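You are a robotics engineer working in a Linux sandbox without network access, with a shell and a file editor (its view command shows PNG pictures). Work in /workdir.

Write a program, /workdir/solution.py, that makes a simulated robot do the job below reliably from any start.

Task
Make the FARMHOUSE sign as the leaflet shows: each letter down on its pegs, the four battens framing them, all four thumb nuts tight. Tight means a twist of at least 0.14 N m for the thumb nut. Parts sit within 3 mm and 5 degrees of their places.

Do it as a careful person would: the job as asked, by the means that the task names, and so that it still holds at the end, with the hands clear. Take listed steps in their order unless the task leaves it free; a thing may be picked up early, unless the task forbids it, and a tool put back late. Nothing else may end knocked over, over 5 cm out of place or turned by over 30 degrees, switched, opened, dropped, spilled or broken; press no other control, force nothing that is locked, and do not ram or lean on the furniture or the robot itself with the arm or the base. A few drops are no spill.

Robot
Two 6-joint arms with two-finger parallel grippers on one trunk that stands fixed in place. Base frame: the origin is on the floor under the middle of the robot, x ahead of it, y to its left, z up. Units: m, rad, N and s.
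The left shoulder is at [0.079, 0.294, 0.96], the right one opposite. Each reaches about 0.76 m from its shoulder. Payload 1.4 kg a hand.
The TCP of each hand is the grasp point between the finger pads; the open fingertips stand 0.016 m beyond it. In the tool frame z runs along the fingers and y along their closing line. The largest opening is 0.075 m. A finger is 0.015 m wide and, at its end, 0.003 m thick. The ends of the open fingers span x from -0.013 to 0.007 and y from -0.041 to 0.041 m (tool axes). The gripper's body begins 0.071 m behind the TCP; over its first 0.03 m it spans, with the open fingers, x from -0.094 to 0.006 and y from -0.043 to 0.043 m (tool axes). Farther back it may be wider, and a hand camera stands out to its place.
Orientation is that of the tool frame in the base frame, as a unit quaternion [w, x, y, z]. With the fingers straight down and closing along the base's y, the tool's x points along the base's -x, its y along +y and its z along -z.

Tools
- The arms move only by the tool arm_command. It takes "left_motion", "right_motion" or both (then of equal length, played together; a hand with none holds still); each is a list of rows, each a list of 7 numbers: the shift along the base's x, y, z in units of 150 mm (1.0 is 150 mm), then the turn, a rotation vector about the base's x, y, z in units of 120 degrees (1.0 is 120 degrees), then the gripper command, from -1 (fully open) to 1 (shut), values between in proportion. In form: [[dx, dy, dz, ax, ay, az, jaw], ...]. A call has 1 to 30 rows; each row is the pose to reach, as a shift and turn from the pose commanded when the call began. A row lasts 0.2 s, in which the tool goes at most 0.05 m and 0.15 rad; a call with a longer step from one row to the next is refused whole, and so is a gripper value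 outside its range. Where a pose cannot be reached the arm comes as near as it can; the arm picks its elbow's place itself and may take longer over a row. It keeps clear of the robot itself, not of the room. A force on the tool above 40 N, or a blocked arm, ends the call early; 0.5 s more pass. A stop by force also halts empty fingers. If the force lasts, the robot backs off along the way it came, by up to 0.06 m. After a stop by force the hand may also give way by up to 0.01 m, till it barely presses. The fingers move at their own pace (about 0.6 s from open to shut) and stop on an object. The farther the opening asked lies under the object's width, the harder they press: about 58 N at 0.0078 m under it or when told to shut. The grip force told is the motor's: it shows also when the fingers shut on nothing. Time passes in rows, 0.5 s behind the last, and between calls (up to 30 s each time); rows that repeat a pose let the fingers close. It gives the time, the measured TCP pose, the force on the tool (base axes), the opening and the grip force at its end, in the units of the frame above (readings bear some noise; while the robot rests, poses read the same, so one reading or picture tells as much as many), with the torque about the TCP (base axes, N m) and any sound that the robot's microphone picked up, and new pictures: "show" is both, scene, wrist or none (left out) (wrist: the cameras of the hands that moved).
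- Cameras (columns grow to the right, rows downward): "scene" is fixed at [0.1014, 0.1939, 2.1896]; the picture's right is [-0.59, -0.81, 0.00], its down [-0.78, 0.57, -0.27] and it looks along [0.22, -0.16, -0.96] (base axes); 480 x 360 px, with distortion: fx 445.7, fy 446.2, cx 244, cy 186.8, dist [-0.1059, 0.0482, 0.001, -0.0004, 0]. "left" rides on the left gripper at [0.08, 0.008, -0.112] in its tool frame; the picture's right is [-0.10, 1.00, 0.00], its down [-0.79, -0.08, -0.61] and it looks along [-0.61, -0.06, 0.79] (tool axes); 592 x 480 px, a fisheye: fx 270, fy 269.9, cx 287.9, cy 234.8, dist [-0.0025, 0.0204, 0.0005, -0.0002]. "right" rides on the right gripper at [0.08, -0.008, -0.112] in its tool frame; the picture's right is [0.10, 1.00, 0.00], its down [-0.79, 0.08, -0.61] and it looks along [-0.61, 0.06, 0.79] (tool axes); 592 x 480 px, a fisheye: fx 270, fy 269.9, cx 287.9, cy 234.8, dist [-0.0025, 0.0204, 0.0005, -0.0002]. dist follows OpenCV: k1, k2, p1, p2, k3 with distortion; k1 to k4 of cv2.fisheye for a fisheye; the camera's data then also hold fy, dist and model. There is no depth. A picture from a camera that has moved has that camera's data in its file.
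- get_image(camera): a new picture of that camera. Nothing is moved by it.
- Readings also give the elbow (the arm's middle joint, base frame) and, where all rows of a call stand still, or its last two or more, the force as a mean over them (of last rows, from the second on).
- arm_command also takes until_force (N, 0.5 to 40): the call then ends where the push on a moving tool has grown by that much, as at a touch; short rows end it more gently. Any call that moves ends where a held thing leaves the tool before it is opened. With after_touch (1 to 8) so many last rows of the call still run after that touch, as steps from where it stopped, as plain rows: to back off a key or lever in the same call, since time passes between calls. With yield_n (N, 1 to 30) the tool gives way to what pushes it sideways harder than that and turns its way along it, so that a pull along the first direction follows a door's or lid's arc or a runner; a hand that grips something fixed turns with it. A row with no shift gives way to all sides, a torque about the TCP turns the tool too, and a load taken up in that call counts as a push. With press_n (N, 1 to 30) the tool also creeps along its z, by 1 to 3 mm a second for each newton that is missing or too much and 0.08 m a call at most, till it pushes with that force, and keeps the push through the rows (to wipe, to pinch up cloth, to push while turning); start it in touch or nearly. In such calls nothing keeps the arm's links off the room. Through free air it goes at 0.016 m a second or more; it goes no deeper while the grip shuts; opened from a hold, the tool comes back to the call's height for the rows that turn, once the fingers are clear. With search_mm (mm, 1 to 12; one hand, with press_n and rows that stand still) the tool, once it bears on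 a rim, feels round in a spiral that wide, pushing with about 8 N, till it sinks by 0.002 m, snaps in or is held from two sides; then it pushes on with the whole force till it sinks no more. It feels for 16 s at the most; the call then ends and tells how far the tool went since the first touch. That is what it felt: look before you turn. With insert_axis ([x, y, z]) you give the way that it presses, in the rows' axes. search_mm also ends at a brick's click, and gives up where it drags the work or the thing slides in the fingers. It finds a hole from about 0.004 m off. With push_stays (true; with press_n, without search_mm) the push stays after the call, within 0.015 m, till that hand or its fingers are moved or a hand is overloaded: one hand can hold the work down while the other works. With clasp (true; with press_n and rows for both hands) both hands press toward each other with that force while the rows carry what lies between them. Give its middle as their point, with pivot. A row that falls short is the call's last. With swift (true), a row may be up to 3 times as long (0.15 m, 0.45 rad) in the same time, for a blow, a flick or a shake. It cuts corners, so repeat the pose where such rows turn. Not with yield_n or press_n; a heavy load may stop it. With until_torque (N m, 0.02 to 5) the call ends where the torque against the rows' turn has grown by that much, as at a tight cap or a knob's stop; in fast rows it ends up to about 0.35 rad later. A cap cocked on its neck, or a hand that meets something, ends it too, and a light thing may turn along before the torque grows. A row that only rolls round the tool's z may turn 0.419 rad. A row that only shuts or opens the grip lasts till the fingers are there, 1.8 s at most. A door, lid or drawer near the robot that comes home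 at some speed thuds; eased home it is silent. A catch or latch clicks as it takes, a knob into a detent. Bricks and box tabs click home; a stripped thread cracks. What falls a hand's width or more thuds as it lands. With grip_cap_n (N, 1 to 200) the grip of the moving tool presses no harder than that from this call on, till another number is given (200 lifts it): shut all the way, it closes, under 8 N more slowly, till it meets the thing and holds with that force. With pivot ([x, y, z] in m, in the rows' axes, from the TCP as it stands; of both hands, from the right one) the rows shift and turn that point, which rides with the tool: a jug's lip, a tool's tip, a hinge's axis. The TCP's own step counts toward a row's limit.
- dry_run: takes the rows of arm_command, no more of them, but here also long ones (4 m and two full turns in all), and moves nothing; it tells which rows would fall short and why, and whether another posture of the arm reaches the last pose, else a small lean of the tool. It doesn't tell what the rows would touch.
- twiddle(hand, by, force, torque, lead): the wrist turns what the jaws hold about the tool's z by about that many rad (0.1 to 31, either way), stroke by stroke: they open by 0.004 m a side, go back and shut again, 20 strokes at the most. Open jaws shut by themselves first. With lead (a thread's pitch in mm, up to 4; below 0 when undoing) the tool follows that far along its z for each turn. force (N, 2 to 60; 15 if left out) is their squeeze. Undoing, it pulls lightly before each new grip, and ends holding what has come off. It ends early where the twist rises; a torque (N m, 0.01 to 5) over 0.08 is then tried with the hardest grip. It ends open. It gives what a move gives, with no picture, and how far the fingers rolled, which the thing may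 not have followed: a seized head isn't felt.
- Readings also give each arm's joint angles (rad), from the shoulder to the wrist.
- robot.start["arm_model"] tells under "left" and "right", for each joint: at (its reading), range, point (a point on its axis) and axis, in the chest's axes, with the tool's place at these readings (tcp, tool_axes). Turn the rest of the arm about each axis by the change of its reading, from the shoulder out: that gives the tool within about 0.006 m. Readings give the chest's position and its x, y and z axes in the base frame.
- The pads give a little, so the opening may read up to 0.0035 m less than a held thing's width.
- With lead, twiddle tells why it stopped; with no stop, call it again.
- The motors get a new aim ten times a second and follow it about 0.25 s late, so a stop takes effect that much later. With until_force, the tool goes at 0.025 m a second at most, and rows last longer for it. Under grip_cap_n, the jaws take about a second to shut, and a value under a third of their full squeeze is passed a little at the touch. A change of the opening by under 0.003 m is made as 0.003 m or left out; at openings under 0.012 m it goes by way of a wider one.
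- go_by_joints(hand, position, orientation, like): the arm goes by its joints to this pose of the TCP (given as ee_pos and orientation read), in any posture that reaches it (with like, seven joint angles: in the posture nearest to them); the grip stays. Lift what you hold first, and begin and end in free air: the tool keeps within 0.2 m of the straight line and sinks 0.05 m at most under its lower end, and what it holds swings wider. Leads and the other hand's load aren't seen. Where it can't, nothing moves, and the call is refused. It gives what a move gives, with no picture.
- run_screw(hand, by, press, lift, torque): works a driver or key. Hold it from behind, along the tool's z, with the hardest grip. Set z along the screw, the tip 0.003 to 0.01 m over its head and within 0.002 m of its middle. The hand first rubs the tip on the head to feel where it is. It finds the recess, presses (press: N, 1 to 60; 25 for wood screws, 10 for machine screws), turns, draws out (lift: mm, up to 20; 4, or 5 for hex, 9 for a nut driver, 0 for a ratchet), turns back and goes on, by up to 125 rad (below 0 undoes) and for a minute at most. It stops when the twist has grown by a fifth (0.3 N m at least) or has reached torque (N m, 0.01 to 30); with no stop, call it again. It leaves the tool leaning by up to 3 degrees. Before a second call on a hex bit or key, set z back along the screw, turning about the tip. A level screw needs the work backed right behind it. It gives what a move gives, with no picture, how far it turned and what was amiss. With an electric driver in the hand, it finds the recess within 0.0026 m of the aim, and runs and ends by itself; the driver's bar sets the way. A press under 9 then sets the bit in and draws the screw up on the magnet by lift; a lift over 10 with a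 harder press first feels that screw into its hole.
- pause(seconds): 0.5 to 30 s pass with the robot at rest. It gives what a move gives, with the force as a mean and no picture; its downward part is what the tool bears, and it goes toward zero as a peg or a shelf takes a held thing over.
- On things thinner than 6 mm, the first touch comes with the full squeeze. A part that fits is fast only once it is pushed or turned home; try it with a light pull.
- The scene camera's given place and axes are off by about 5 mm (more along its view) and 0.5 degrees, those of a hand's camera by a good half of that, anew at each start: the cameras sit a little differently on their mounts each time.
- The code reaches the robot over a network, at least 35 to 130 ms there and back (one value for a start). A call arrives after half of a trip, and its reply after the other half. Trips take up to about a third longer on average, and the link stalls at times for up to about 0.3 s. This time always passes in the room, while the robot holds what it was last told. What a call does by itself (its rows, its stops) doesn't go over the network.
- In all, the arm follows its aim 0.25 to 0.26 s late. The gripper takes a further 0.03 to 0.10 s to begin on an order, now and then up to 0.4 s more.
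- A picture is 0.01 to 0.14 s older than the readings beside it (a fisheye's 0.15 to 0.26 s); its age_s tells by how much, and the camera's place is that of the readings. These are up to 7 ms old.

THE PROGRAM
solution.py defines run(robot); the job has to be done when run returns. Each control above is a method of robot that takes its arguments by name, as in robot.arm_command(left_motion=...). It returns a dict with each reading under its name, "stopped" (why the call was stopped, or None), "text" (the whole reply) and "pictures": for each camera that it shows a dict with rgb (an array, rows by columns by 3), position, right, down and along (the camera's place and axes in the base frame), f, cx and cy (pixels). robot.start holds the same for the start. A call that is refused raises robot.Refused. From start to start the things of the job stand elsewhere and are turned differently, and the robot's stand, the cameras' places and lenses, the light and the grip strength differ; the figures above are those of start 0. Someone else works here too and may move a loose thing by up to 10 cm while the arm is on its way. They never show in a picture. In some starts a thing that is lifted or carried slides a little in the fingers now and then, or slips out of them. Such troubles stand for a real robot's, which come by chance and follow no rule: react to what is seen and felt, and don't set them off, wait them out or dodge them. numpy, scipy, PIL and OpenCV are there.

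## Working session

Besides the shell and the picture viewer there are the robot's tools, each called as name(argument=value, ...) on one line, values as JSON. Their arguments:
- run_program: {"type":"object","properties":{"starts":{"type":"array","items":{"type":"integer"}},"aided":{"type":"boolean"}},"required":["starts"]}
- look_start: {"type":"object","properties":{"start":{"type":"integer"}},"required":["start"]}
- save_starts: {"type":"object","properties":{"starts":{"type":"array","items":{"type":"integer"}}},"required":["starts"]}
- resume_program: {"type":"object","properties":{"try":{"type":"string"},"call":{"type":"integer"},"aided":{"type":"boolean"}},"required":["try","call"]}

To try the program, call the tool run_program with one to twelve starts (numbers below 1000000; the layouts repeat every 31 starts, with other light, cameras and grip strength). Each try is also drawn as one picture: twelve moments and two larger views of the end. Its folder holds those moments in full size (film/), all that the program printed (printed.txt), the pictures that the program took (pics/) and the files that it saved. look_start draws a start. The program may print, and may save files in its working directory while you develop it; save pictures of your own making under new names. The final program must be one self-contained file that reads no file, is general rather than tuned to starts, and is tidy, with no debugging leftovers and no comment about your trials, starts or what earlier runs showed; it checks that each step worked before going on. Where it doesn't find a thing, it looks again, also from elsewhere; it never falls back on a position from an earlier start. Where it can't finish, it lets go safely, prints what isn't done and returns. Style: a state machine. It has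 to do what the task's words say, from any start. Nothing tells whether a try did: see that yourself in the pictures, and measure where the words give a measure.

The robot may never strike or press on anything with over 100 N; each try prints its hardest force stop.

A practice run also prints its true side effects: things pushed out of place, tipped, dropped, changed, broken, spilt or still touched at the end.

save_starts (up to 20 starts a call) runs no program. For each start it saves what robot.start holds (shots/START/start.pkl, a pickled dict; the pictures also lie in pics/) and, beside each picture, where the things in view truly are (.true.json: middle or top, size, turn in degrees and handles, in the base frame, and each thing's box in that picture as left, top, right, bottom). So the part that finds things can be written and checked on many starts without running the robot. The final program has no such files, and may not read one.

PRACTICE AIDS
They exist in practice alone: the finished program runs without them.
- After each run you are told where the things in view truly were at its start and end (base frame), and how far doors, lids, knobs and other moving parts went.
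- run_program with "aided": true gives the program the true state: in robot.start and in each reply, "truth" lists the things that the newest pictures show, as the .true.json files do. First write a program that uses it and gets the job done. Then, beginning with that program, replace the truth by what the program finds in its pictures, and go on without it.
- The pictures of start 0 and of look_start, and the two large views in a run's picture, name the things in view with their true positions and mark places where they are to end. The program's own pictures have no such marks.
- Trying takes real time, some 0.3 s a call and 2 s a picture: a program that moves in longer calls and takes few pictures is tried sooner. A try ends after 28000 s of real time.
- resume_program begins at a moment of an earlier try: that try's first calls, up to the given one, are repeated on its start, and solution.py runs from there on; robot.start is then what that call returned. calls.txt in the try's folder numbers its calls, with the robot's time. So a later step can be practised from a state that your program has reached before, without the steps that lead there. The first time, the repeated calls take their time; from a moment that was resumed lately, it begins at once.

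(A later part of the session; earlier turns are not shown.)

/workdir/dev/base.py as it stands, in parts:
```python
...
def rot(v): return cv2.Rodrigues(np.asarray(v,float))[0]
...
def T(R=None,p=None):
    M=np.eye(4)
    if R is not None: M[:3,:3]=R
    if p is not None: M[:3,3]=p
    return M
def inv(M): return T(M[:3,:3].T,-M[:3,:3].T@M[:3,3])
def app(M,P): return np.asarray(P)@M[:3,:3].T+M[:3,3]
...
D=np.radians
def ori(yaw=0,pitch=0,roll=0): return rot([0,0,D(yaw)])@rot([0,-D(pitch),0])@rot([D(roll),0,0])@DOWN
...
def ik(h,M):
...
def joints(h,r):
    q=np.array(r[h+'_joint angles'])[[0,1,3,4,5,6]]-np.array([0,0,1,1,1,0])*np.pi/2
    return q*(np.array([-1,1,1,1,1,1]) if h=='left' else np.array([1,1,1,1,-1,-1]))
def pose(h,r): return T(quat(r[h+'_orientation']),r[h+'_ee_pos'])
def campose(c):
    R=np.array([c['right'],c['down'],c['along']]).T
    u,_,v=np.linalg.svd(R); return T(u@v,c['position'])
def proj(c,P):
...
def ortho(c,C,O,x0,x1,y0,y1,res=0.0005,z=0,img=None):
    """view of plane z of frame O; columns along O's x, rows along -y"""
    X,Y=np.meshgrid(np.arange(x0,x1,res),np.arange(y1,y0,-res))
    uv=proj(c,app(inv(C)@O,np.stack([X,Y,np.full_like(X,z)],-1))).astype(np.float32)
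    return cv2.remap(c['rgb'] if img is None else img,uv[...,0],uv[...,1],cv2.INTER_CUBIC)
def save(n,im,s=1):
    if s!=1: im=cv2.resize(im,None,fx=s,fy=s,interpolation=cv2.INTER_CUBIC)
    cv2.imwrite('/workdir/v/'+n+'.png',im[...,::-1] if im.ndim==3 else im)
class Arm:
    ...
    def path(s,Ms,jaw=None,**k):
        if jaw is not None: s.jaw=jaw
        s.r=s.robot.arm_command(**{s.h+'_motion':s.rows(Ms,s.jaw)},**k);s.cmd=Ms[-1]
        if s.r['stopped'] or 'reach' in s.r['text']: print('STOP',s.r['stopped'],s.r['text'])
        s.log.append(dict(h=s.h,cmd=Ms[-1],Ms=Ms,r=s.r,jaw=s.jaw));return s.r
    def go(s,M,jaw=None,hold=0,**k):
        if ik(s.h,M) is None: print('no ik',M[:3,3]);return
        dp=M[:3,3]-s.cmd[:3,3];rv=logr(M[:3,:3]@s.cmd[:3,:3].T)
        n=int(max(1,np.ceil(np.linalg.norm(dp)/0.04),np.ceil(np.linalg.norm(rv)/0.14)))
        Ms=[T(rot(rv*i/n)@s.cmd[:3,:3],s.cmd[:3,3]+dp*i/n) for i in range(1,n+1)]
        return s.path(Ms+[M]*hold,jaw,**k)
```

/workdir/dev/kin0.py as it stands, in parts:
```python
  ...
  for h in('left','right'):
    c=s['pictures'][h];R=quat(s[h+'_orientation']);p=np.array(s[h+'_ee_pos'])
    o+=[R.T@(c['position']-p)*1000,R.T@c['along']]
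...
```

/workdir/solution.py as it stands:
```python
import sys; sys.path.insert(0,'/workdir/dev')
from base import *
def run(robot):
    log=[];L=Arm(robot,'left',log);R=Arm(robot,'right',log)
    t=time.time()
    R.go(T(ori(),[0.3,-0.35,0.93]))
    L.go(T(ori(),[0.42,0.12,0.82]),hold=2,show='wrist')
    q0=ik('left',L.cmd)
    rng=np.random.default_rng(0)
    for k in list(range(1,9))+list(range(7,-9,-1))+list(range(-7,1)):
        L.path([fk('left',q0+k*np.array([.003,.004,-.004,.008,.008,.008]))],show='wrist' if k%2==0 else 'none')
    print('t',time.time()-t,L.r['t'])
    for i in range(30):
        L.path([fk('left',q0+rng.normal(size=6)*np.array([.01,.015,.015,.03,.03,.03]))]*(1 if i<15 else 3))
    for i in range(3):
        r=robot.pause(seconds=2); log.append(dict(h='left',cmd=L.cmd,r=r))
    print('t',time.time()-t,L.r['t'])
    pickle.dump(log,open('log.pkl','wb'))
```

```bash
cd /workdir; ls -l --time-style=full-iso runs/005_start*/{solution.py,log.pkl,film.png}; python3 -c "import matplotlib; print(matplotlib.__version__)"; python3 -c "import torch" ; python3 -c "import sklearn"; which gcc; cat > dev/a1.py <<'E'
from base import *
import sys
for st in (0,3):
  log=pickle.load(open(f'/workdir/runs/005_start{st}/log.pkl','rb'))
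  q0=ik('left',log[1]['cmd'])
  for i,l in enumerate(log[1:]):
    r=l['r'];q=joints('left',r);M=pose('left',r)
    if st==3 and i<33: continue
    print(i,r['t'],((ik('left',l['cmd'])-q0)*1000).round().astype(int),'q',((ik('left',M)-q0)*1000).round().astype(int),'e',((ik('left',l['cmd'])-ik('left',M))*1000).round().astype(int),((q-ik('left',M))*1000).round().astype(int) if i<3 else '')
E
cd dev; python3 a1.py
```

```text
-rw-r--r-- 1 agent agent  1328355 1970-01-01 00:00:00.000000000 +0000 runs/005_start0/film.png
-rw-r--r-- 1 agent agent 14638329 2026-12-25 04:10:34.446498201 +0000 runs/005_start0/log.pkl
-rw-r--r-- 1 agent agent      838 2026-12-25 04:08:40.932373072 +0000 runs/005_start0/solution.py
-rw-r--r-- 1 agent agent  1203008 1970-01-01 00:00:00.000000000 +0000 runs/005_start3/film.png
-rw-r--r-- 1 agent agent 14637989 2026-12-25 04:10:29.246498011 +0000 runs/005_start3/log.pkl
-rw-r--r-- 1 agent agent      838 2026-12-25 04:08:40.274528621 +0000 runs/005_start3/solution.py
0 4.0 [0 0 0 0 0 0] q [  4 -28  30  19 -16 -18] e [ -4  28 -30 -19  16  18] [ 0  0  0 -1  0 -1]
1 4.9 [ 3  4 -4  8  8  8] q [  5 -27  24  19 -12 -13] e [ -2  31 -28 -11  20  21] [ 0 -1  1 -1  0  1]
2 5.7 [ 6  8 -8 16 16 16] q [  5 -19  12  22  -2   1] e [  1  27 -20  -6  18  15] [ 0  0  2 -1  0 -1]
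3 6.6 [  9  12 -12  24  24  24] q [  8 -10   1  23   2   8] e [  1  22 -13   1  22  16] 
4 7.4 [ 12  16 -16  32  32  32] q [  9 -12   4  20  12  15] e [  3  28 -20  12  20  17] 
5 8.3 [ 15  20 -20  40  40  40] q [10 -7 -3 27 17 20] e [  5  27 -17  13  23  20] 
6 9.1 [ 18  24 -24  48  48  48] q [11 -1 -5 26 26 27] e [  7  25 -19  22  22  21] 
7 9.9 [ 21  28 -28  56  56  56] q [16 -1 -5 29 34 37] e [  5  29 -23  27  22  19] 
8 10.8 [ 24  32 -32  64  64  64] q [17  4 -9 38 42 43] e [  7  28 -23  26  22  21] 
9 11.6 [ 21  28 -28  56  56  56] q [ 17   8 -16  44  45  46] e [  4  20 -12  12  11  10] 
10 12.4 [ 18  24 -24  48  48  48] q [ 17   8 -17  42  42  44] e [ 1 16 -7  6  6  4] 
11 13.3 [ 15  20 -20  40  40  40] q [ 13   6 -14  38  41  45] e [ 2 14 -6  2 -1 -5] 
12 14.1 [ 12  16 -16  32  32  32] q [ 12   7 -15  37  39  42] e [  0   9  -1  -5  -7 -10] 
13 15.0 [  9  12 -12  24  24  24] q [ 13   6 -14  36  38  42] e [ -4   6   2 -12 -14 -18] 
14 15.8 [ 6  8 -8 16 16 16] q [ 11   6 -15  37  38  32] e [ -5   2   7 -21 -22 -16] 
15 16.7 [ 3  4 -4  8  8  8] q [ 10   7 -17  35  26  26] e [ -7  -3  13 -27 -18 -18] 
16 17.5 [0 0 0 0 0 0] q [  4   6 -14  24  21  18] e [ -4  -6  14 -24 -21 -18] 
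17 18.3 [-3 -4  4 -8 -8 -8] q [  4   6 -14  19  10   6] e [ -7 -10  18 -27 -18 -14] 
18 19.2 [ -6  -8   8 -16 -16 -16] q [ -1   6 -14  18   4   5] e [ -5 -14  22 -34 -20 -21] 
19 20.0 [ -9 -12  12 -24 -24 -24] q [-1  4 -3 -1 -4 -7] e [ -8 -16  15 -23 -20 -17] 
20 20.9 [-12 -16  16 -32 -32 -32] q [ -7   4   2  -9 -10 -15] e [ -5 -20  14 -23 -22 -17] 
21 21.7 [-15 -20  20 -40 -40 -40] q [-11   2   5 -17 -18 -23] e [ -4 -22  15 -23 -22 -17] 
22 22.5 [-18 -24  24 -48 -48 -48] q [-12   4   8 -23 -26 -28] e [ -6 -28  16 -25 -22 -20] 
23 23.4 [-21 -28  28 -56 -56 -56] q [-14   2  10 -25 -36 -38] e [ -7 -30  18 -31 -20 -18] 
24 24.2 [-24 -32  32 -64 -64 -64] q [-17   2  11 -36 -43 -47] e [ -7 -34  21 -28 -21 -17] 
25 25.0 [-21 -28  28 -56 -56 -56] q [-17   3  11 -36 -43 -46] e [ -4 -31  17 -20 -13 -10] 
26 25.9 [-18 -24  24 -48 -48 -48] q [-15   3  13 -35 -44 -46] e [ -3 -27  11 -13  -4  -2] 
27 26.7 [-15 -20  20 -40 -40 -40] q [-15   4  12 -34 -42 -47] e [  0 -24   8  -6   2   7] 
28 27.6 [-12 -16  16 -32 -32 -32] q [-13   3  14 -35 -42 -47] e [  1 -19   2   3  10  15] 
29 28.4 [ -9 -12  12 -24 -24 -24] q [-13   3  13 -32 -39 -37] e [  4 -15  -1   8  15  13] 
30 29.2 [ -6  -8   8 -16 -16 -16] q [-11   3  13 -32 -39 -35] e [  5 -11  -5  16  23  19] 
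31 30.1 [-3 -4  4 -8 -8 -8] q [-11   2  14 -28 -27 -23] e [  8  -6 -10  20  19  15] 
32 31.0 [0 0 0 0 0 0] q [ -9   4  11 -21 -17 -21] e [  9  -4 -11  21  17  21] 
33 32.0 [  1  -2  10   3 -16  11] q [ -7   4  11 -19 -18  -7] e [ 9 -6 -1 22  2 17] 
34 33.0 [ 13  14 -11 -38 -19   1] q [  5   5   0 -20 -20  -5] e [  8   9 -11 -18   1   6] 
35 33.8 [-23  -3 -19 -22 -16  -9] q [-18   4  -2 -21 -20  -6] e [ -5  -7 -17  -1   3  -4] 
36 34.6 [  4  16  -2  41 -20  11] q [  0   5  -3  11 -21  -6] e [ 4 11  1 30  1 17] 
37 35.5 [  9   1 -11 -28 -14   7] q [  3   5  -2  -3 -22  -5] e [  6  -3  -9 -25   8  11] 
38 36.3 [-10  -3  -2  16   6  11] q [ -2   3  -2  -5 -18  -6] e [-8 -6 -1 22 25 16] 
39 37.1 [ -7  -2  12  45 -38  45] q [ -3   3   0  17 -20  25] e [ -3  -5  12  28 -18  20] 
40 38.0 [13 12  4 -9 44 59] q [ 6  4 -2 15 14 40] e [  7   8   6 -25  30  19] 
41 38.8 [ 18  20   5 -36   0  20] q [ 11   3   0 -16  19  35] e [  7  17   5 -20 -19 -15] 
42 40.0 [-13   6   6  21 -36 -20] q [ -8   4  -2  -4 -17   2] e [ -5   2   8  24 -18 -22] 
43 41.0 [ -4 -18  26 -15  10  -8] q [-5  3 17 -8 -9 -3] e [  1 -20   9  -7  19  -5] 
44 41.8 [ 16  20  10 -66   2  21] q [ 11   4  16 -35 -11   5] e [  5  16  -6 -31  12  16] 
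45 42.6 [ 10  -9  27 -40 -20  28] q [  9   4  16 -40 -13  11] e [  1 -13  12   1  -7  17] 
46 43.5 [  0  30   3 -19 -11 -33] q [  6   6  16 -38 -13 -14] e [ -5  24 -13  19   1 -19] 
47 44.4 [-13   9   9  39 -23  51] q [ -7   6  15  10 -12  23] e [ -5   3  -6  28 -10  28] 
48 45.6 [ -3  24  -6 -22   7  31] q [-3  6 11  4 -7 29] e [  0  18 -17 -26  15   2] 
49 46.8 [  2  -9 -20 -42  15  30] q [ -2   5  -8 -21   0  28] e [  4 -14 -12 -21  15   1] 
50 48.1 [ -2 -16  13 -38 -21  19] q [ -3   3  -3 -24  -6  27] e [  1 -19  16 -14 -15  -8] 
51 49.3 [-23   6  -9   3  -2   6] q [-18   7 -10 -12  -2  18] e [ -4  -1   1  15   0 -12] 
52 50.5 [  7 -11  21  22  25  35] q [ 1  4 10 -2  6 21] e [  6 -15  11  24  20  14] 
53 51.8 [  8  13   1 -43  -4 -23] q [  2   6   7 -18   2  -8] e [  6   7  -6 -24  -6 -15] 
54 53.0 [-14   4  -9 -31 -31   8] q [ -8   6   6 -19 -12  -6] e [ -7  -2 -14 -12 -19  14] 
55 54.2 [ 4 20  0 31 42 35] q [-1  7  5 12 24 17] e [ 4 13 -5 19 18 18] 
56 55.5 [-24  18   5  13  11  11] q [-17   5   9   7  19  16] e [-6 14 -4  6 -8 -4] 
57 56.7 [  3  -5 -29  -3 -24  32] q [ -4   6 -17   7  -3  20] e [  7 -12 -12 -10 -21  13] 
58 57.9 [ -3   1 -13 -15   0 -45] q [ -4   5 -15   1  -1 -28] e [  1  -4   2 -16   0 -17] 
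59 59.2 [  3  -2 -18 -72  15  -9] q [ -3   5 -16 -48   1 -23] e [  6  -7  -2 -24  14  14] 
60 60.4 [ -5  -4  27  -1   3 -45] q [ -5   5   7 -18   1 -33] e [  0  -8  21  16   2 -12] 
61 61.7 [16 14 16  1 27 11] q [ 12   4  11 -19   8  -8] e [ 5  9  5 20 20 19] 
62 62.9 [  6  -2 -22  31 -58  -7] q [  8   6   1   7 -43 -10] e [ -2  -8 -24  24 -15   3] 
63 65.6 [  6  -2 -22  31 -58  -7] q [  7   6  -1   9 -43 -10] e [ -1  -9 -21  22 -15   3] 
64 68.2 [  6  -2 -22  31 -58  -7] q [  8   5  -2   9 -42 -10] e [ -2  -7 -20  22 -16   3] 
65 70.9 [  6  -2 -22  31 -58  -7] q [  8   6  -4  10 -42 -10] e [ -1  -8 -18  21 -16   3] 
33 29.7 [  1  -2  10   3 -16  11] q [ -6   0  18 -22 -20  -2] e [ 7 -2 -8 25  4 13] 
34 30.4 [ 13  14 -11 -38 -19   1] q [  4   2  -1 -25 -20  -1] e [  9  12  -9 -13   1   3] 
35 31.2 [-23  -3 -19 -22 -16  -9] q [-14   0   0 -25 -22  -3] e [ -9  -4 -19   3   5  -6] 
36 32.0 [  4  16  -2  41 -20  11] q [ -7   0   0  14 -22  -3] e [11 15 -2 27  2 14] 
37 32.8 [  9   1 -11 -28 -14   7] q [  1   0   1   0 -20  -1] e [  8   2 -12 -27   6   7] 
38 33.5 [-10  -3  -2  16   6  11] q [ -5  -1   1  -4 -14  -1] e [-5 -2 -4 20 20 12] 
39 34.3 [ -7  -2  12  45 -38  45] q [ -3   0   0  22 -19  25] e [ -3  -2  12  23 -19  20] 
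40 35.1 [13 12  4 -9 44 59] q [ 5  0  5  3 16 43] e [  8  12  -1 -12  27  16] 
41 35.9 [ 18  20   5 -36   0  20] q [  9   1   4 -22  19  35] e [  9  19   2 -14 -19 -15] 
42 36.6 [-13   6   6  21 -36 -20] q [ -2   0   4  -8 -14  -2] e [-11   6   2  29 -22 -18] 
43 37.4 [ -4 -18  26 -15  10  -8] q [ -3  -1  23 -11  -9  -6] e [ -2 -17   3  -4  19  -2] 
44 38.2 [ 16  20  10 -66   2  21] q [  8   1  22 -53  -9   2] e [  8  19 -13 -13  10  18] 
45 39.0 [ 10  -9  27 -40 -20  28] q [  7   1  21 -59 -10  17] e [  3 -10   6  20 -10  11] 
46 39.9 [  0  30   3 -19 -11 -33] q [  5   2  25 -42 -11 -17] e [ -4  28 -22  23  -1 -16] 
47 40.7 [-13   9   9  39 -23  51] q [ -3   1  27   7 -11  26] e [-10   9 -18  32 -11  24] 
48 41.9 [ -3  24  -6 -22   7  31] q [-3  3 13  2 -6 35] e [  0  21 -19 -24  13  -4] 
49 43.1 [  2  -9 -20 -42  15  30] q [ -1   0  -6 -18   0  35] e [  2  -9 -14 -24  15  -5] 
50 44.2 [ -2 -16  13 -38 -21  19] q [ -2   1  -4 -17  -4  34] e [  1 -17  17 -22 -17 -16] 
51 45.4 [-23   6  -9   3  -2   6] q [-15   1  -3 -11   0  19] e [ -7   4  -5  15  -2 -13] 
52 46.6 [  7 -11  21  22  25  35] q [-5  1 10  4 10 21] e [ 12 -12  11  17  15  14] 
53 47.8 [  8  13   1 -43  -4 -23] q [ -1   3   9 -21   6 -13] e [  9  10  -8 -22 -10 -10] 
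54 48.9 [-14   4  -9 -31 -31   8] q [ -6   2  10 -23 -15  -4] e [ -8   2 -19  -8 -16  12] 
55 50.1 [ 4 20  0 31 42 35] q [-1  3 10  6 27 21] e [  5  17 -10  25  15  13] 
56 51.3 [-24  18   5  13  11  11] q [-11   2  11   3  19  17] e [-12  16  -6  10  -8  -6] 
57 52.5 [  3  -5 -29  -3 -24  32] q [ -5   2 -10   2  -6  21] e [  8  -7 -19  -6 -18  12] 
58 53.7 [ -3   1 -13 -15   0 -45] q [ -5   2  -9  -9  -2 -33] e [  3  -1  -4  -6   1 -12] 
59 54.9 [  3  -2 -18 -72  15  -9] q [ -4   0  -6 -66   1 -24] e [  7  -2 -12  -6  15  15] 
60 56.1 [ -5  -4  27  -1   3 -45] q [ -6   1  30 -30  -1 -36] e [ 0 -5 -3 28  3 -8] 
61 57.2 [16 14 16  1 27 11] q [  9   2  30 -24  14  -1] e [  8  12 -14  25  14  12] 
62 58.4 [  6  -2 -22  31 -58  -7] q [  3   2  10   5 -36  -4] e [  3  -4 -33  26 -22  -3] 
63 61.0 [  6  -2 -22  31 -58  -7] q [  4   1   9   5 -38  -4] e [  2  -4 -32  26 -20  -3] 
64 63.6 [  6  -2 -22  31 -58  -7] q [  3   1  10   4 -37  -4] e [  3  -3 -32  27 -21  -3] 
65 66.1 [  6  -2 -22  31 -58  -7] q [  4   0   9   4 -39  -5] e [  2  -2 -31  26 -19  -3] Traceback (most recent call last):
  File "<string>", line 1, in <module>
    import matplotlib; print(matplotlib.__version__)
    ^^^^^^^^^^^^^^^^^
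ModuleNotFoundError: No module named 'matplotlib'
Traceback (most recent call last):
  File "<string>", line 1, in <module>
    import torch
ModuleNotFoundError: No module named 'torch'
Traceback (most recent call last):
  File "<string>", line 1, in <module>
    import sklearn
ModuleNotFoundError: No module named 'sklearn'
which: no gcc in (/usr/local/sbin:/usr/local/bin:/usr/sbin:/usr/bin:/sbin:/bin)
```

```bash
cd /workdir; cat > solution.py <<'E'
import sys; sys.path.insert(0,'/workdir/dev')
from base import *
def run(robot):
    log=[];A={h:Arm(robot,h,log) for h in('left','right')}
    tr=robot.start['truth']
    lb=min([t['centre'] for t in tr if t['name']=='long batten'])
    bx,by=lb[0]-0.102,lb[1]
    def look(h,cam,yaw,pitch,tag):
        R=ori(yaw,pitch);M=T(R,np.array(cam)-R@[0.08,0,-0.112])
        q=ik(h,M)
        if q is None or abs(q[3])>1.5 or q[2]>1.4: print('skip',tag);return
        a=A[h]
        if np.linalg.norm(M[:2,3]-a.cmd[:2,3])>0.1:
            U=a.cmd.copy();U[2,3]=max(U[2,3],0.83);a.go(U);U=M.copy();U[2,3]=max(U[2,3],0.83);a.go(U)
        a.go(M,hold=3,show='wrist');log[-1]['tag']=tag
    def park(h):
        U=A[h].cmd.copy();U[2,3]=0.9;A[h].go(U);A[h].go(T(ori(),[0.3,0.42 if h=='left' else -0.42,0.92]))
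    park('right')
    for h,sg in(('left',1),('right',-1)):
        for y in (0.29,0.22,0.15,0.08,0.01):
            look(h,[bx-0.03,by+sg*y,0.86],0,30,'board')
        for y in (0.03,0.14,0.25):
            look(h,[bx-0.11,by+sg*y,0.85],0,45,'boardlow')
        for y,yaw in ((0.25,-40),(0.12,0),(0.2,50),(0.1,-70)):
            look(h,[bx-0.08*np.cos(D(yaw)),by+sg*y-0.08*np.sin(D(yaw*sg)),0.94],yaw*sg,0,'boardhigh')
        for t in sorted(tr,key=lambda t:t['centre'][1]*sg):
            x,y,z=t['centre']
            if (y-by)*sg<0 or t['name'].startswith('long'): continue
            yaw=np.degrees(np.arctan2(y-0.3*sg,x-0.06))
            d=np.array([np.cos(D(yaw)),np.sin(D(yaw)),0])
            if t['name'].startswith('tin'):
                look(h,np.array([x,y,0.855])-0.0*d,yaw,32,t['name'])
                look(h,np.array([x,y,0.855])-0.03*d,yaw,32,t['name'])
            else: look(h,np.array([x,y,0.84])-0.07*d,yaw,45,t['name'])
        park(h)
    for l in log: l['r'].pop('truth',None)
    pickle.dump([l for l in log if 'tag' in l],open('log.pkl','wb'))
E
sed -i 's/^        if s.r\[.stopped.\] or .*$/        if s.r["stopped"] or "reach" in s.r["text"]: print("STOP",s.r["stopped"],[l for l in s.r["text"].split("\\n") if "reach" in l])/' dev/base.py
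```

```text
(no output)
```

run_program(starts=[15,24,2,17], aided=true)

```text
start 15: the program ran to its end; ended at 79 s after 49 calls; force stops 0; side effects: none; picture: runs/006_start15/film.png
truly, at the start (base frame, m): short batten middle [0.283, 0.366, 0.747], turned -177.0 degrees; tin f letter middle [0.256, 0.13, 0.746], turned 107.0 degrees; tin a letter middle [0.254, 0.215, 0.746], turned 71.0 degrees; long batten middle [0.574, -0.043, 0.747], turned -90.0 degrees; tin r letter middle [0.258, 0.299, 0.746], turned -75.0 degrees; tin h letter middle [0.302, 0.038, 0.746], turned -178.0 degrees; short batten middle [0.528, -0.435, 0.747], turned 173.0 degrees; tin o letter middle [0.292, -0.199, 0.746], turned -95.0 degrees; tin u letter middle [0.363, -0.451, 0.746], turned 124.0 degrees; long batten middle [0.524, -0.023, 0.747], turned -90.0 degrees; tin s letter middle [0.292, -0.116, 0.746], turned -86.0 degrees; tin e letter middle [0.274, -0.278, 0.746], turned -133.0 degrees; tin m letter middle [0.292, -0.033, 0.746], turned -92.0 degrees; thumb nut middle [0.567, 0.323, 0.747], turned 126.0 degrees; thumb nut middle [0.703, -0.367, 0.739], turned -89.0 degrees; thumb nut middle [0.46, 0.388, 0.747], turned 38.0 degrees
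truly, at the end (base frame, m): short batten middle [0.283, 0.366, 0.747], turned -177.0 degrees; tin f letter middle [0.256, 0.13, 0.746], turned 107.0 degrees; tin a letter middle [0.254, 0.215, 0.746], turned 71.0 degrees; long batten middle [0.574, -0.043, 0.747], turned -90.0 degrees; tin r letter middle [0.258, 0.299, 0.746], turned -75.0 degrees; tin h letter middle [0.302, 0.038, 0.746], turned -178.0 degrees; short batten middle [0.528, -0.435, 0.747], turned 173.0 degrees; tin o letter middle [0.292, -0.199, 0.746], turned -95.0 degrees; tin u letter middle [0.363, -0.451, 0.746], turned 124.0 degrees; long batten middle [0.524, -0.023, 0.747], turned -90.0 degrees; tin s letter middle [0.292, -0.116, 0.746], turned -86.0 degrees; tin e letter middle [0.274, -0.278, 0.746], turned -133.0 degrees; tin m letter middle [0.292, -0.033, 0.746], turned -92.0 degrees; thumb nut middle [0.567, 0.323, 0.747], turned 126.0 degrees; thumb nut middle [0.703, -0.367, 0.739], turned -89.0 degrees; thumb nut middle [0.46, 0.388, 0.747], turned 38.0 degrees
skip boardlow
skip boardlow
skip tin f letter
skip tin f letter
skip tin a letter
skip tin a letter
skip tin r letter
skip tin r letter
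skip thumb nut
skip short batten
skip thumb nut
skip boardlow
skip boardlow
skip boardlow
skip tin s letter
skip tin s letter
skip tin o letter
skip tin o letter
skip tin e letter
skip tin e letter
skip thumb nut
skip short batten

start 24: the program ran to its end; ended at 94 s after 62 calls; force stops 0; side effects: none; picture: runs/006_start24/film.png
truly, at the start (base frame, m): short batten middle [0.467, 0.315, 0.747], turned 0.0 degrees; tin f letter middle [0.325, 0.344, 0.746], turned 179.0 degrees; tin a letter middle [0.343, 0.147, 0.746], turned -14.0 degrees; long batten middle [0.624, -0.043, 0.747], turned -90.0 degrees; tin r letter middle [0.491, 0.386, 0.746], turned -30.0 degrees; tin h letter middle [0.342, 0.05, 0.746], turned -85.0 degrees; short batten middle [0.467, -0.381, 0.747], turned 0.0 degrees; tin o letter middle [0.323, -0.355, 0.746], turned -111.0 degrees; tin u letter middle [0.332, -0.442, 0.746], turned 7.0 degrees; long batten middle [0.574, -0.023, 0.747], turned -90.0 degrees; tin s letter middle [0.342, -0.116, 0.746], turned -86.0 degrees; tin e letter middle [0.331, -0.197, 0.746], turned -118.0 degrees; tin m letter middle [0.314, -0.029, 0.746], turned 71.0 degrees; thumb nut middle [0.668, 0.169, 0.739], turned -157.0 degrees; thumb nut middle [0.709, -0.342, 0.739], turned 129.0 degrees; thumb nut middle [0.632, 0.39, 0.747], turned 35.0 degrees
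truly, at the end (base frame, m): short batten middle [0.467, 0.315, 0.747], turned 0.0 degrees; tin f letter middle [0.325, 0.344, 0.746], turned 179.0 degrees; tin a letter middle [0.343, 0.147, 0.746], turned -14.0 degrees; long batten middle [0.624, -0.043, 0.747], turned -90.0 degrees; tin r letter middle [0.491, 0.386, 0.746], turned -30.0 degrees; tin h letter middle [0.342, 0.05, 0.746], turned -85.0 degrees; short batten middle [0.467, -0.381, 0.747], turned 0.0 degrees; tin o letter middle [0.323, -0.355, 0.746], turned -111.0 degrees; tin u letter middle [0.332, -0.442, 0.746], turned 7.0 degrees; long batten middle [0.574, -0.023, 0.747], turned -90.0 degrees; tin s letter middle [0.342, -0.116, 0.746], turned -86.0 degrees; tin e letter middle [0.331, -0.197, 0.746], turned -118.0 degrees; tin m letter middle [0.314, -0.029, 0.746], turned 71.0 degrees; thumb nut middle [0.668, 0.169, 0.739], turned -157.0 degrees; thumb nut middle [0.709, -0.342, 0.739], turned 129.0 degrees; thumb nut middle [0.632, 0.39, 0.747], turned 35.0 degrees
skip boardlow
skip boardlow
skip tin a letter
skip thumb nut
skip short batten
skip tin f letter
skip tin f letter
skip boardlow
skip boardlow
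skip boardlow
skip tin e letter
skip tin e letter
skip thumb nut
skip tin o letter
skip tin o letter
skip short batten
skip tin u letter

start 2: the program ran to its end; ended at 90 s after 53 calls; force stops 0; side effects: none; picture: runs/006_start2/film.png
truly, at the start (base frame, m): short batten middle [0.402, 0.307, 0.747], turned 138.0 degrees; tin f letter middle [0.288, 0.349, 0.746], turned -155.0 degrees; tin a letter middle [0.253, 0.142, 0.746], turned 24.0 degrees; long batten middle [0.575, -0.039, 0.747], turned -93.0 degrees; tin r letter middle [0.292, 0.249, 0.746], turned -87.0 degrees; tin h letter middle [0.263, 0.02, 0.746], turned -25.0 degrees; short batten middle [0.336, -0.51, 0.747], turned 46.0 degrees; tin o letter middle [0.266, -0.253, 0.746], turned -69.0 degrees; tin u letter middle [0.292, -0.415, 0.746], turned -93.0 degrees; long batten middle [0.524, -0.073, 0.747], turned -90.0 degrees; tin s letter middle [0.292, -0.166, 0.746], turned -86.0 degrees; tin e letter middle [0.444, -0.449, 0.746], turned 58.0 degrees; tin m letter middle [0.292, -0.083, 0.746], turned -92.0 degrees; thumb nut middle [0.752, 0.183, 0.739], turned -154.0 degrees; thumb nut middle [0.669, -0.432, 0.739], turned 63.0 degrees; thumb nut middle [0.621, 0.293, 0.739], turned -105.0 degrees
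truly, at the end (base frame, m): short batten middle [0.402, 0.307, 0.747], turned 138.0 degrees; tin f letter middle [0.288, 0.349, 0.746], turned -155.0 degrees; tin a letter middle [0.253, 0.142, 0.746], turned 24.0 degrees; long batten middle [0.575, -0.039, 0.747], turned -93.0 degrees; tin r letter middle [0.292, 0.249, 0.746], turned -87.0 degrees; tin h letter middle [0.263, 0.02, 0.746], turned -25.0 degrees; short batten middle [0.336, -0.51, 0.747], turned 46.0 degrees; tin o letter middle [0.266, -0.253, 0.746], turned -69.0 degrees; tin u letter middle [0.292, -0.415, 0.746], turned -93.0 degrees; long batten middle [0.524, -0.073, 0.747], turned -90.0 degrees; tin s letter middle [0.292, -0.166, 0.746], turned -86.0 degrees; tin e letter middle [0.444, -0.449, 0.746], turned 58.0 degrees; tin m letter middle [0.292, -0.083, 0.746], turned -92.0 degrees; thumb nut middle [0.752, 0.183, 0.739], turned -154.0 degrees; thumb nut middle [0.669, -0.432, 0.739], turned 63.0 degrees; thumb nut middle [0.621, 0.293, 0.739], turned -105.0 degrees
skip boardlow
skip boardlow
skip tin a letter
skip tin a letter
skip thumb nut
skip tin r letter
skip tin r letter
skip short batten
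skip tin f letter
skip tin f letter
skip boardlow
skip boardlow
skip boardlow
skip tin m letter
skip tin s letter
skip tin s letter
skip tin o letter
skip tin o letter
skip tin u letter
skip tin u letter
skip thumb nut
skip short batten

start 17: the program ran to its end; ended at 106 s after 64 calls; force stops 0; side effects: none; picture: runs/006_start17/film.png
truly, at the start (base frame, m): short batten middle [0.467, 0.315, 0.747], turned 0.0 degrees; tin f letter middle [0.342, 0.133, 0.746], turned -88.0 degrees; tin a letter middle [0.475, 0.413, 0.742], turned 64.0 degrees; long batten middle [0.624, -0.043, 0.747], turned -90.0 degrees; tin r letter middle [0.333, 0.358, 0.746], turned 101.0 degrees; tin h letter middle [0.342, 0.05, 0.746], turned -85.0 degrees; short batten middle [0.607, -0.441, 0.747], turned 51.0 degrees; tin o letter middle [0.343, -0.102, 0.746], turned 179.0 degrees; tin u letter middle [0.322, -0.351, 0.746], turned -2.0 degrees; long batten middle [0.574, -0.023, 0.747], turned -90.0 degrees; tin s letter middle [0.355, -0.436, 0.746], turned 17.0 degrees; tin e letter middle [0.342, -0.282, 0.746], turned -88.0 degrees; tin m letter middle [0.326, -0.023, 0.746], turned -9.0 degrees; thumb nut middle [0.637, 0.313, 0.747], turned -135.0 degrees; thumb nut middle [0.73, -0.284, 0.739], turned -39.0 degrees; thumb nut middle [0.575, 0.438, 0.741], turned 157.0 degrees
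truly, at the end (base frame, m): short batten middle [0.467, 0.315, 0.747], turned 0.0 degrees; tin f letter middle [0.342, 0.133, 0.746], turned -88.0 degrees; tin a letter middle [0.475, 0.413, 0.742], turned 64.0 degrees; long batten middle [0.624, -0.043, 0.747], turned -90.0 degrees; tin r letter middle [0.333, 0.358, 0.746], turned 101.0 degrees; tin h letter middle [0.342, 0.05, 0.746], turned -85.0 degrees; short batten middle [0.607, -0.441, 0.747], turned 51.0 degrees; tin o letter middle [0.343, -0.102, 0.746], turned 179.0 degrees; tin u letter middle [0.322, -0.351, 0.746], turned -2.0 degrees; long batten middle [0.574, -0.023, 0.747], turned -90.0 degrees; tin s letter middle [0.355, -0.436, 0.746], turned 17.0 degrees; tin e letter middle [0.342, -0.282, 0.746], turned -88.0 degrees; tin m letter middle [0.326, -0.023, 0.746], turned -9.0 degrees; thumb nut middle [0.637, 0.313, 0.747], turned -135.0 degrees; thumb nut middle [0.73, -0.284, 0.739], turned -39.0 degrees; thumb nut middle [0.575, 0.438, 0.741], turned 157.0 degrees
skip boardlow
skip boardlow
skip tin f letter
skip short batten
skip tin r letter
skip tin r letter
skip boardlow
skip boardlow
skip boardlow
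skip tin e letter
skip tin e letter
skip thumb nut
skip tin u letter
skip tin u letter
skip tin s letter
```

```bash
cd /workdir; ls -l --time-style=full-iso runs/006_start*/{solution.py,log.pkl} | cut -c25-; cat > dev/a2.py <<'E'
from base import *
ims=[]
for st in (15,24,2,17):
  log=pickle.load(open(f'/workdir/runs/006_start{st}/log.pkl','rb'))
  print(st,[(i,l['h'][0],l['tag'][:7]) for i,l in enumerate(log)])
  for i,l in enumerate(log):
    im=l['r']['pictures'][l['h']]['rgb']
    if l['tag'] in('thumb nut',):
        x=im[::-1,::-1][250:430,205:385].copy();x=cv2.resize(x,None,fx=2.5,fy=2.5,interpolation=cv2.INTER_CUBIC);x=(255*(x/255.)**0.6).astype(np.uint8);cv2.putText(x,f'{st} {i}',(5,20),0,0.7,(255,0,0),2);ims.append(x)
while len(ims)%4: ims.append(ims[0]*0)
save('a',np.vstack([np.hstack(ims[i:i+4]) for i in range(0,len(ims),4)]))
log=pickle.load(open(f'/workdir/runs/006_start17/log.pkl','rb'))
save('b',np.hstack([log[i]['r']['pictures']['left']['rgb'][::-1,::-1][160:] for i in (0,5)]),1.6)
E
cd dev; python3 a2.py
```

```text
 21390637 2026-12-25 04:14:36.426507045 +0000 runs/006_start15/log.pkl
     1877 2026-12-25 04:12:31.629542541 +0000 runs/006_start15/solution.py
 29089692 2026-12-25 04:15:08.814508229 +0000 runs/006_start17/log.pkl
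     1877 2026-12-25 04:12:25.910502275 +0000 runs/006_start17/solution.py
 21388390 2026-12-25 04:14:42.730507275 +0000 runs/006_start2/log.pkl
     1877 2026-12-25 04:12:30.886674475 +0000 runs/006_start2/solution.py
 25667243 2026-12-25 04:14:57.334507809 +0000 runs/006_start24/log.pkl
     1877 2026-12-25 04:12:32.473445371 +0000 runs/006_start24/solution.py
15 [(0, 'l', 'board'), (1, 'l', 'board'), (2, 'l', 'board'), (3, 'l', 'board'), (4, 'l', 'board'), (5, 'l', 'boardlo'), (6, 'l', 'boardhi'), (7, 'l', 'boardhi'), (8, 'l', 'boardhi'), (9, 'l', 'boardhi'), (10, 'l', 'tin h l'), (11, 'l', 'tin h l'), (12, 'r', 'board'), (13, 'r', 'board'), (14, 'r', 'board'), (15, 'r', 'board'), (16, 'r', 'board'), (17, 'r', 'boardhi'), (18, 'r', 'boardhi'), (19, 'r', 'boardhi'), (20, 'r', 'boardhi'), (21, 'r', 'tin m l'), (22, 'r', 'tin m l'), (23, 'r', 'tin u l'), (24, 'r', 'tin u l')]
24 [(0, 'l', 'board'), (1, 'l', 'board'), (2, 'l', 'board'), (3, 'l', 'board'), (4, 'l', 'board'), (5, 'l', 'boardlo'), (6, 'l', 'boardhi'), (7, 'l', 'boardhi'), (8, 'l', 'boardhi'), (9, 'l', 'boardhi'), (10, 'l', 'tin h l'), (11, 'l', 'tin h l'), (12, 'l', 'tin a l'), (13, 'l', 'tin r l'), (14, 'l', 'tin r l'), (15, 'l', 'thumb n'), (16, 'r', 'board'), (17, 'r', 'board'), (18, 'r', 'board'), (19, 'r', 'board'), (20, 'r', 'board'), (21, 'r', 'boardhi'), (22, 'r', 'boardhi'), (23, 'r', 'boardhi'), (24, 'r', 'boardhi'), (25, 'r', 'tin m l'), (26, 'r', 'tin m l'), (27, 'r', 'tin s l'), (28, 'r', 'tin s l'), (29, 'r', 'tin u l')]
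2 [(0, 'l', 'board'), (1, 'l', 'board'), (2, 'l', 'board'), (3, 'l', 'board'), (4, 'l', 'board'), (5, 'l', 'boardlo'), (6, 'l', 'boardhi'), (7, 'l', 'boardhi'), (8, 'l', 'boardhi'), (9, 'l', 'boardhi'), (10, 'l', 'tin h l'), (11, 'l', 'tin h l'), (12, 'l', 'thumb n'), (13, 'r', 'board'), (14, 'r', 'board'), (15, 'r', 'board'), (16, 'r', 'board'), (17, 'r', 'board'), (18, 'r', 'boardhi'), (19, 'r', 'boardhi'), (20, 'r', 'boardhi'), (21, 'r', 'boardhi'), (22, 'r', 'tin m l'), (23, 'r', 'tin e l'), (24, 'r', 'tin e l')]
17 [(0, 'l', 'board'), (1, 'l', 'board'), (2, 'l', 'board'), (3, 'l', 'board'), (4, 'l', 'board'), (5, 'l', 'boardlo'), (6, 'l', 'boardhi'), (7, 'l', 'boardhi'), (8, 'l', 'boardhi'), (9, 'l', 'boardhi'), (10, 'l', 'tin m l'), (11, 'l', 'tin m l'), (12, 'l', 'tin h l'), (13, 'l', 'tin h l'), (14, 'l', 'tin f l'), (15, 'l', 'thumb n'), (16, 'l', 'tin a l'), (17, 'l', 'tin a l'), (18, 'l', 'thumb n'), (19, 'r', 'board'), (20, 'r', 'board'), (21, 'r', 'board'), (22, 'r', 'board'), (23, 'r', 'board'), (24, 'r', 'boardhi'), (25, 'r', 'boardhi'), (26, 'r', 'boardhi'), (27, 'r', 'boardhi'), (28, 'r', 'tin m l'), (29, 'r', 'tin m l'), (30, 'r', 'tin o l'), (31, 'r', 'tin o l'), (32, 'r', 'tin s l'), (33, 'r', 'short b')]
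```

View /workdir/v/a.png

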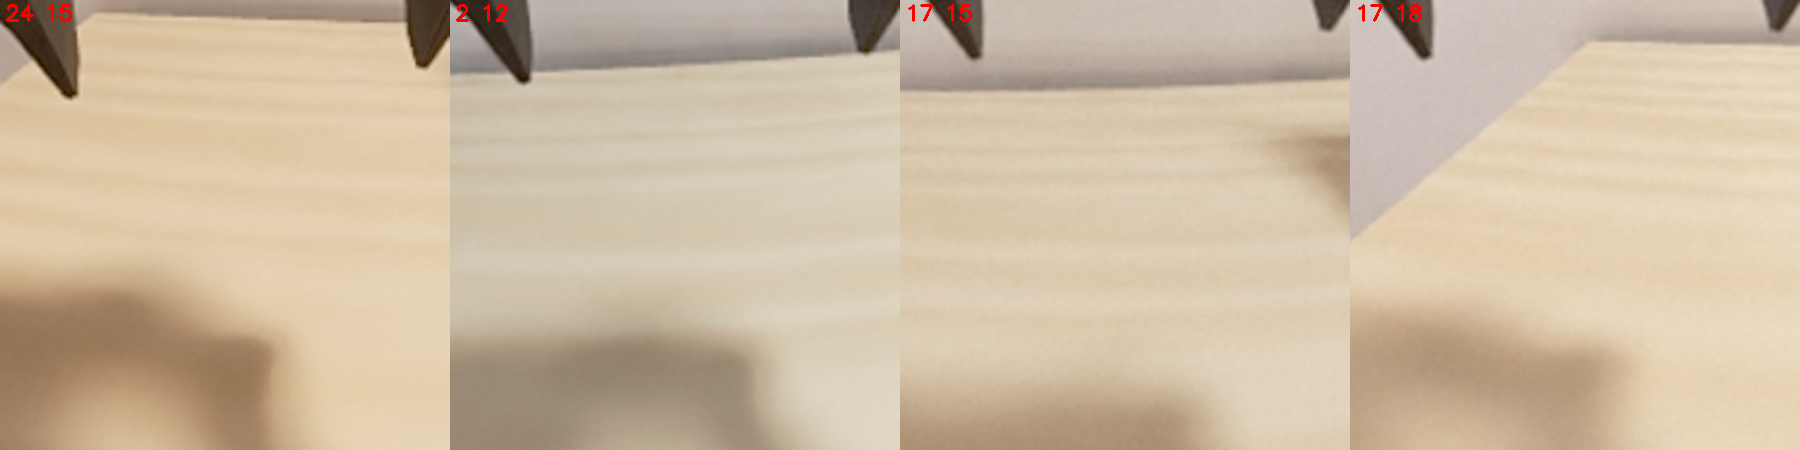

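View /workdir/v/b.png

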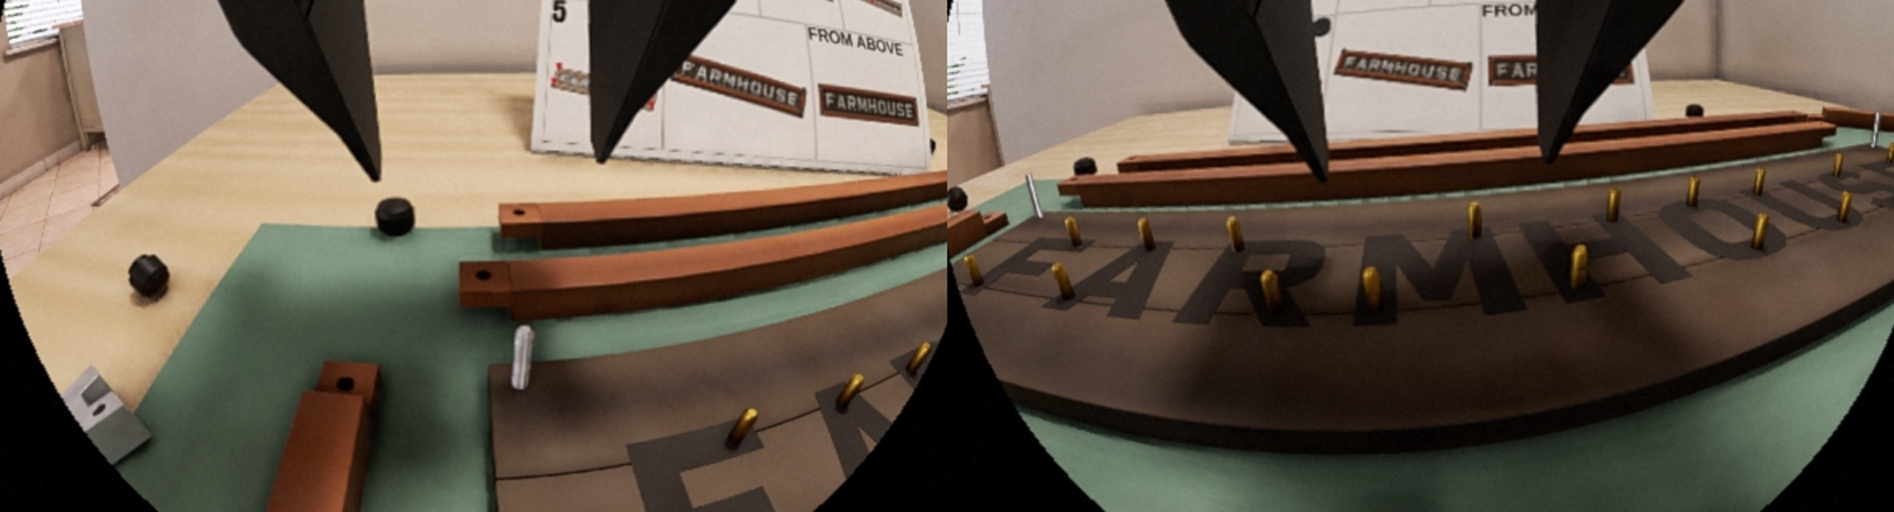

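```bash
cd /workdir; cat > dev/a2.py <<'E'
from base import *
def truth(st):
    th={}
    for c in ['scene','left','right']:
        for t in json.load(open(f'/workdir/shots/{st%31}/pics/000_{c}.true.json'))['things']: th[(t['name'],tuple(t['centre']))]=t
    return list(th.values())
ims=[]
for st in (15,24,2,17):
  log=pickle.load(open(f'/workdir/runs/006_start{st}/log.pkl','rb'))
  for i,l in enumerate(log):
    c=l['r']['pictures'][l['h']];C=campose(c)
    for t in truth(st):
      if t['name']!='thumb nut': continue
      P=app(inv(C),t['centre']);d=np.linalg.norm(P)
      u=proj(c,P)
      if d<0.2 and 0<u[1]<240 and 50<u[0]<540:
        z=P/d;x=np.cross(z,C[2,:3]);x/=np.linalg.norm(x);y=np.cross(z,x)
        a,b=np.meshgrid(np.linspace(-.035,.035,350),np.linspace(-.035,.035,350))
        uv=proj(c,P+a[...,None]*x+b[...,None]*y).astype(np.float32)
        x=cv2.remap(c['rgb'],uv[...,0],uv[...,1],cv2.INTER_CUBIC);x=(255*(x/255.)**0.5).astype(np.uint8);cv2.putText(x,f'{st} {i} t{t["tilt"]} {d:.2f}',(5,20),0,0.7,(255,0,0),2);ims.append(x)
while len(ims)%5: ims.append(ims[0]*0)
save('a',np.vstack([np.hstack(ims[i:i+5]) for i in range(0,len(ims),5)]))
E
cd dev; python3 a2.py
```

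```text
(no output)
```

View /workdir/v/a.png

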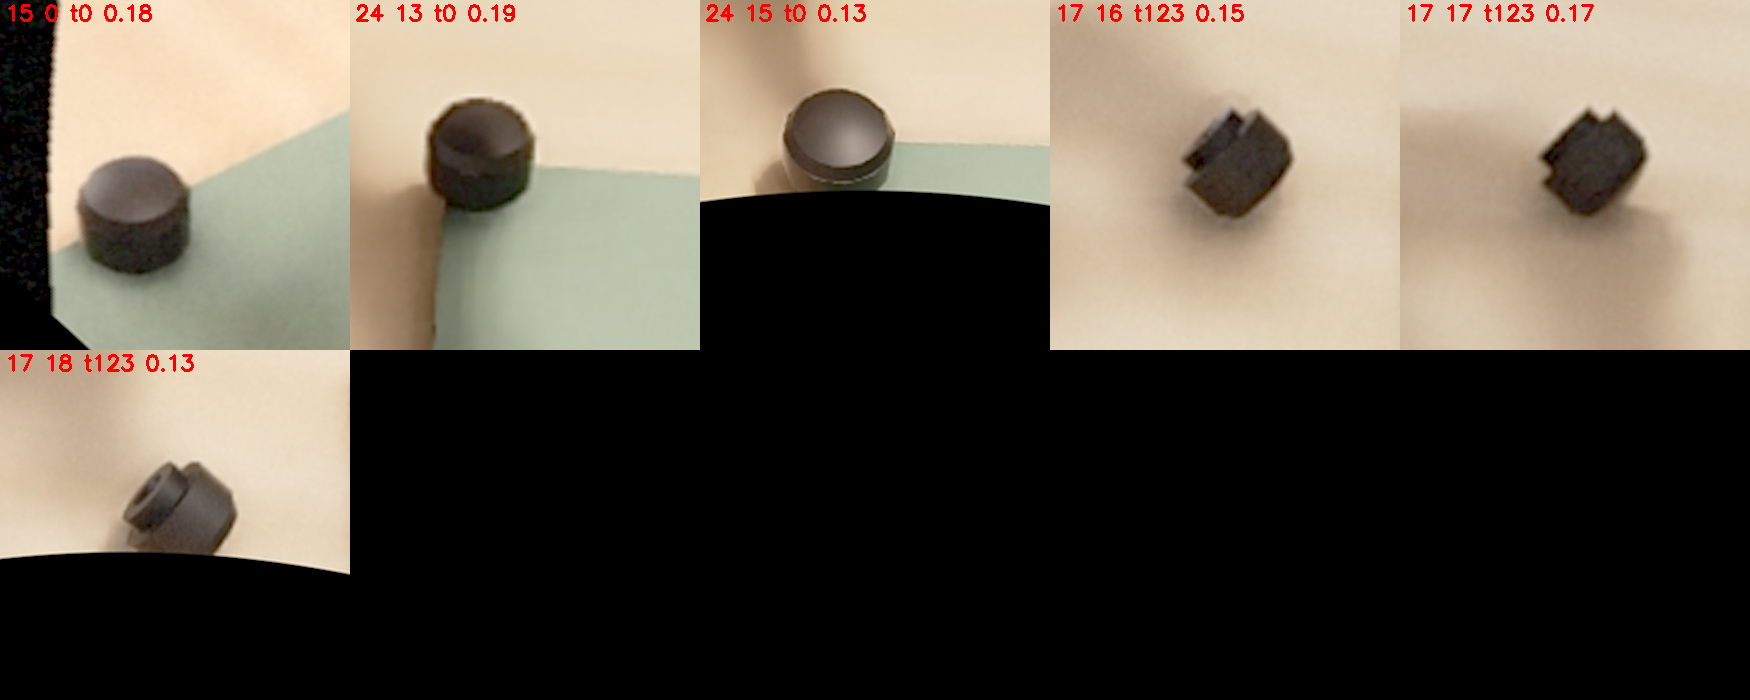

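```bash
cd /workdir; cat >> dev/base.py <<'E'
def truth(st):
    th={}
    for c in ['scene','left','right']:
        for t in json.load(open(f'/workdir/shots/{st%31}/pics/000_{c}.true.json'))['things']: th[(t['name'],tuple(t['centre']))]=t
    return list(th.values())
def gam(x,g=0.6): return (255*(x/255.)**g).astype(np.uint8)
E
cat > dev/a3.py <<'E'
from base import *
log=pickle.load(open(f'/workdir/runs/006_start17/log.pkl','rb'))
O=T(rot([0,0,-np.pi/2]),[0.472,-0.023,0.75])
ims=[]
for i in (1,3,21,20,7):
    l=log[i];c=l['r']['pictures'][l['h']]
    ims.append(gam(ortho(c,campose(c),O,-.32,.32,-.075,.075,res=0.0004)))
save('a',np.vstack(ims))
E
cd dev; python3 a3.py
```

```text
(no output)
```

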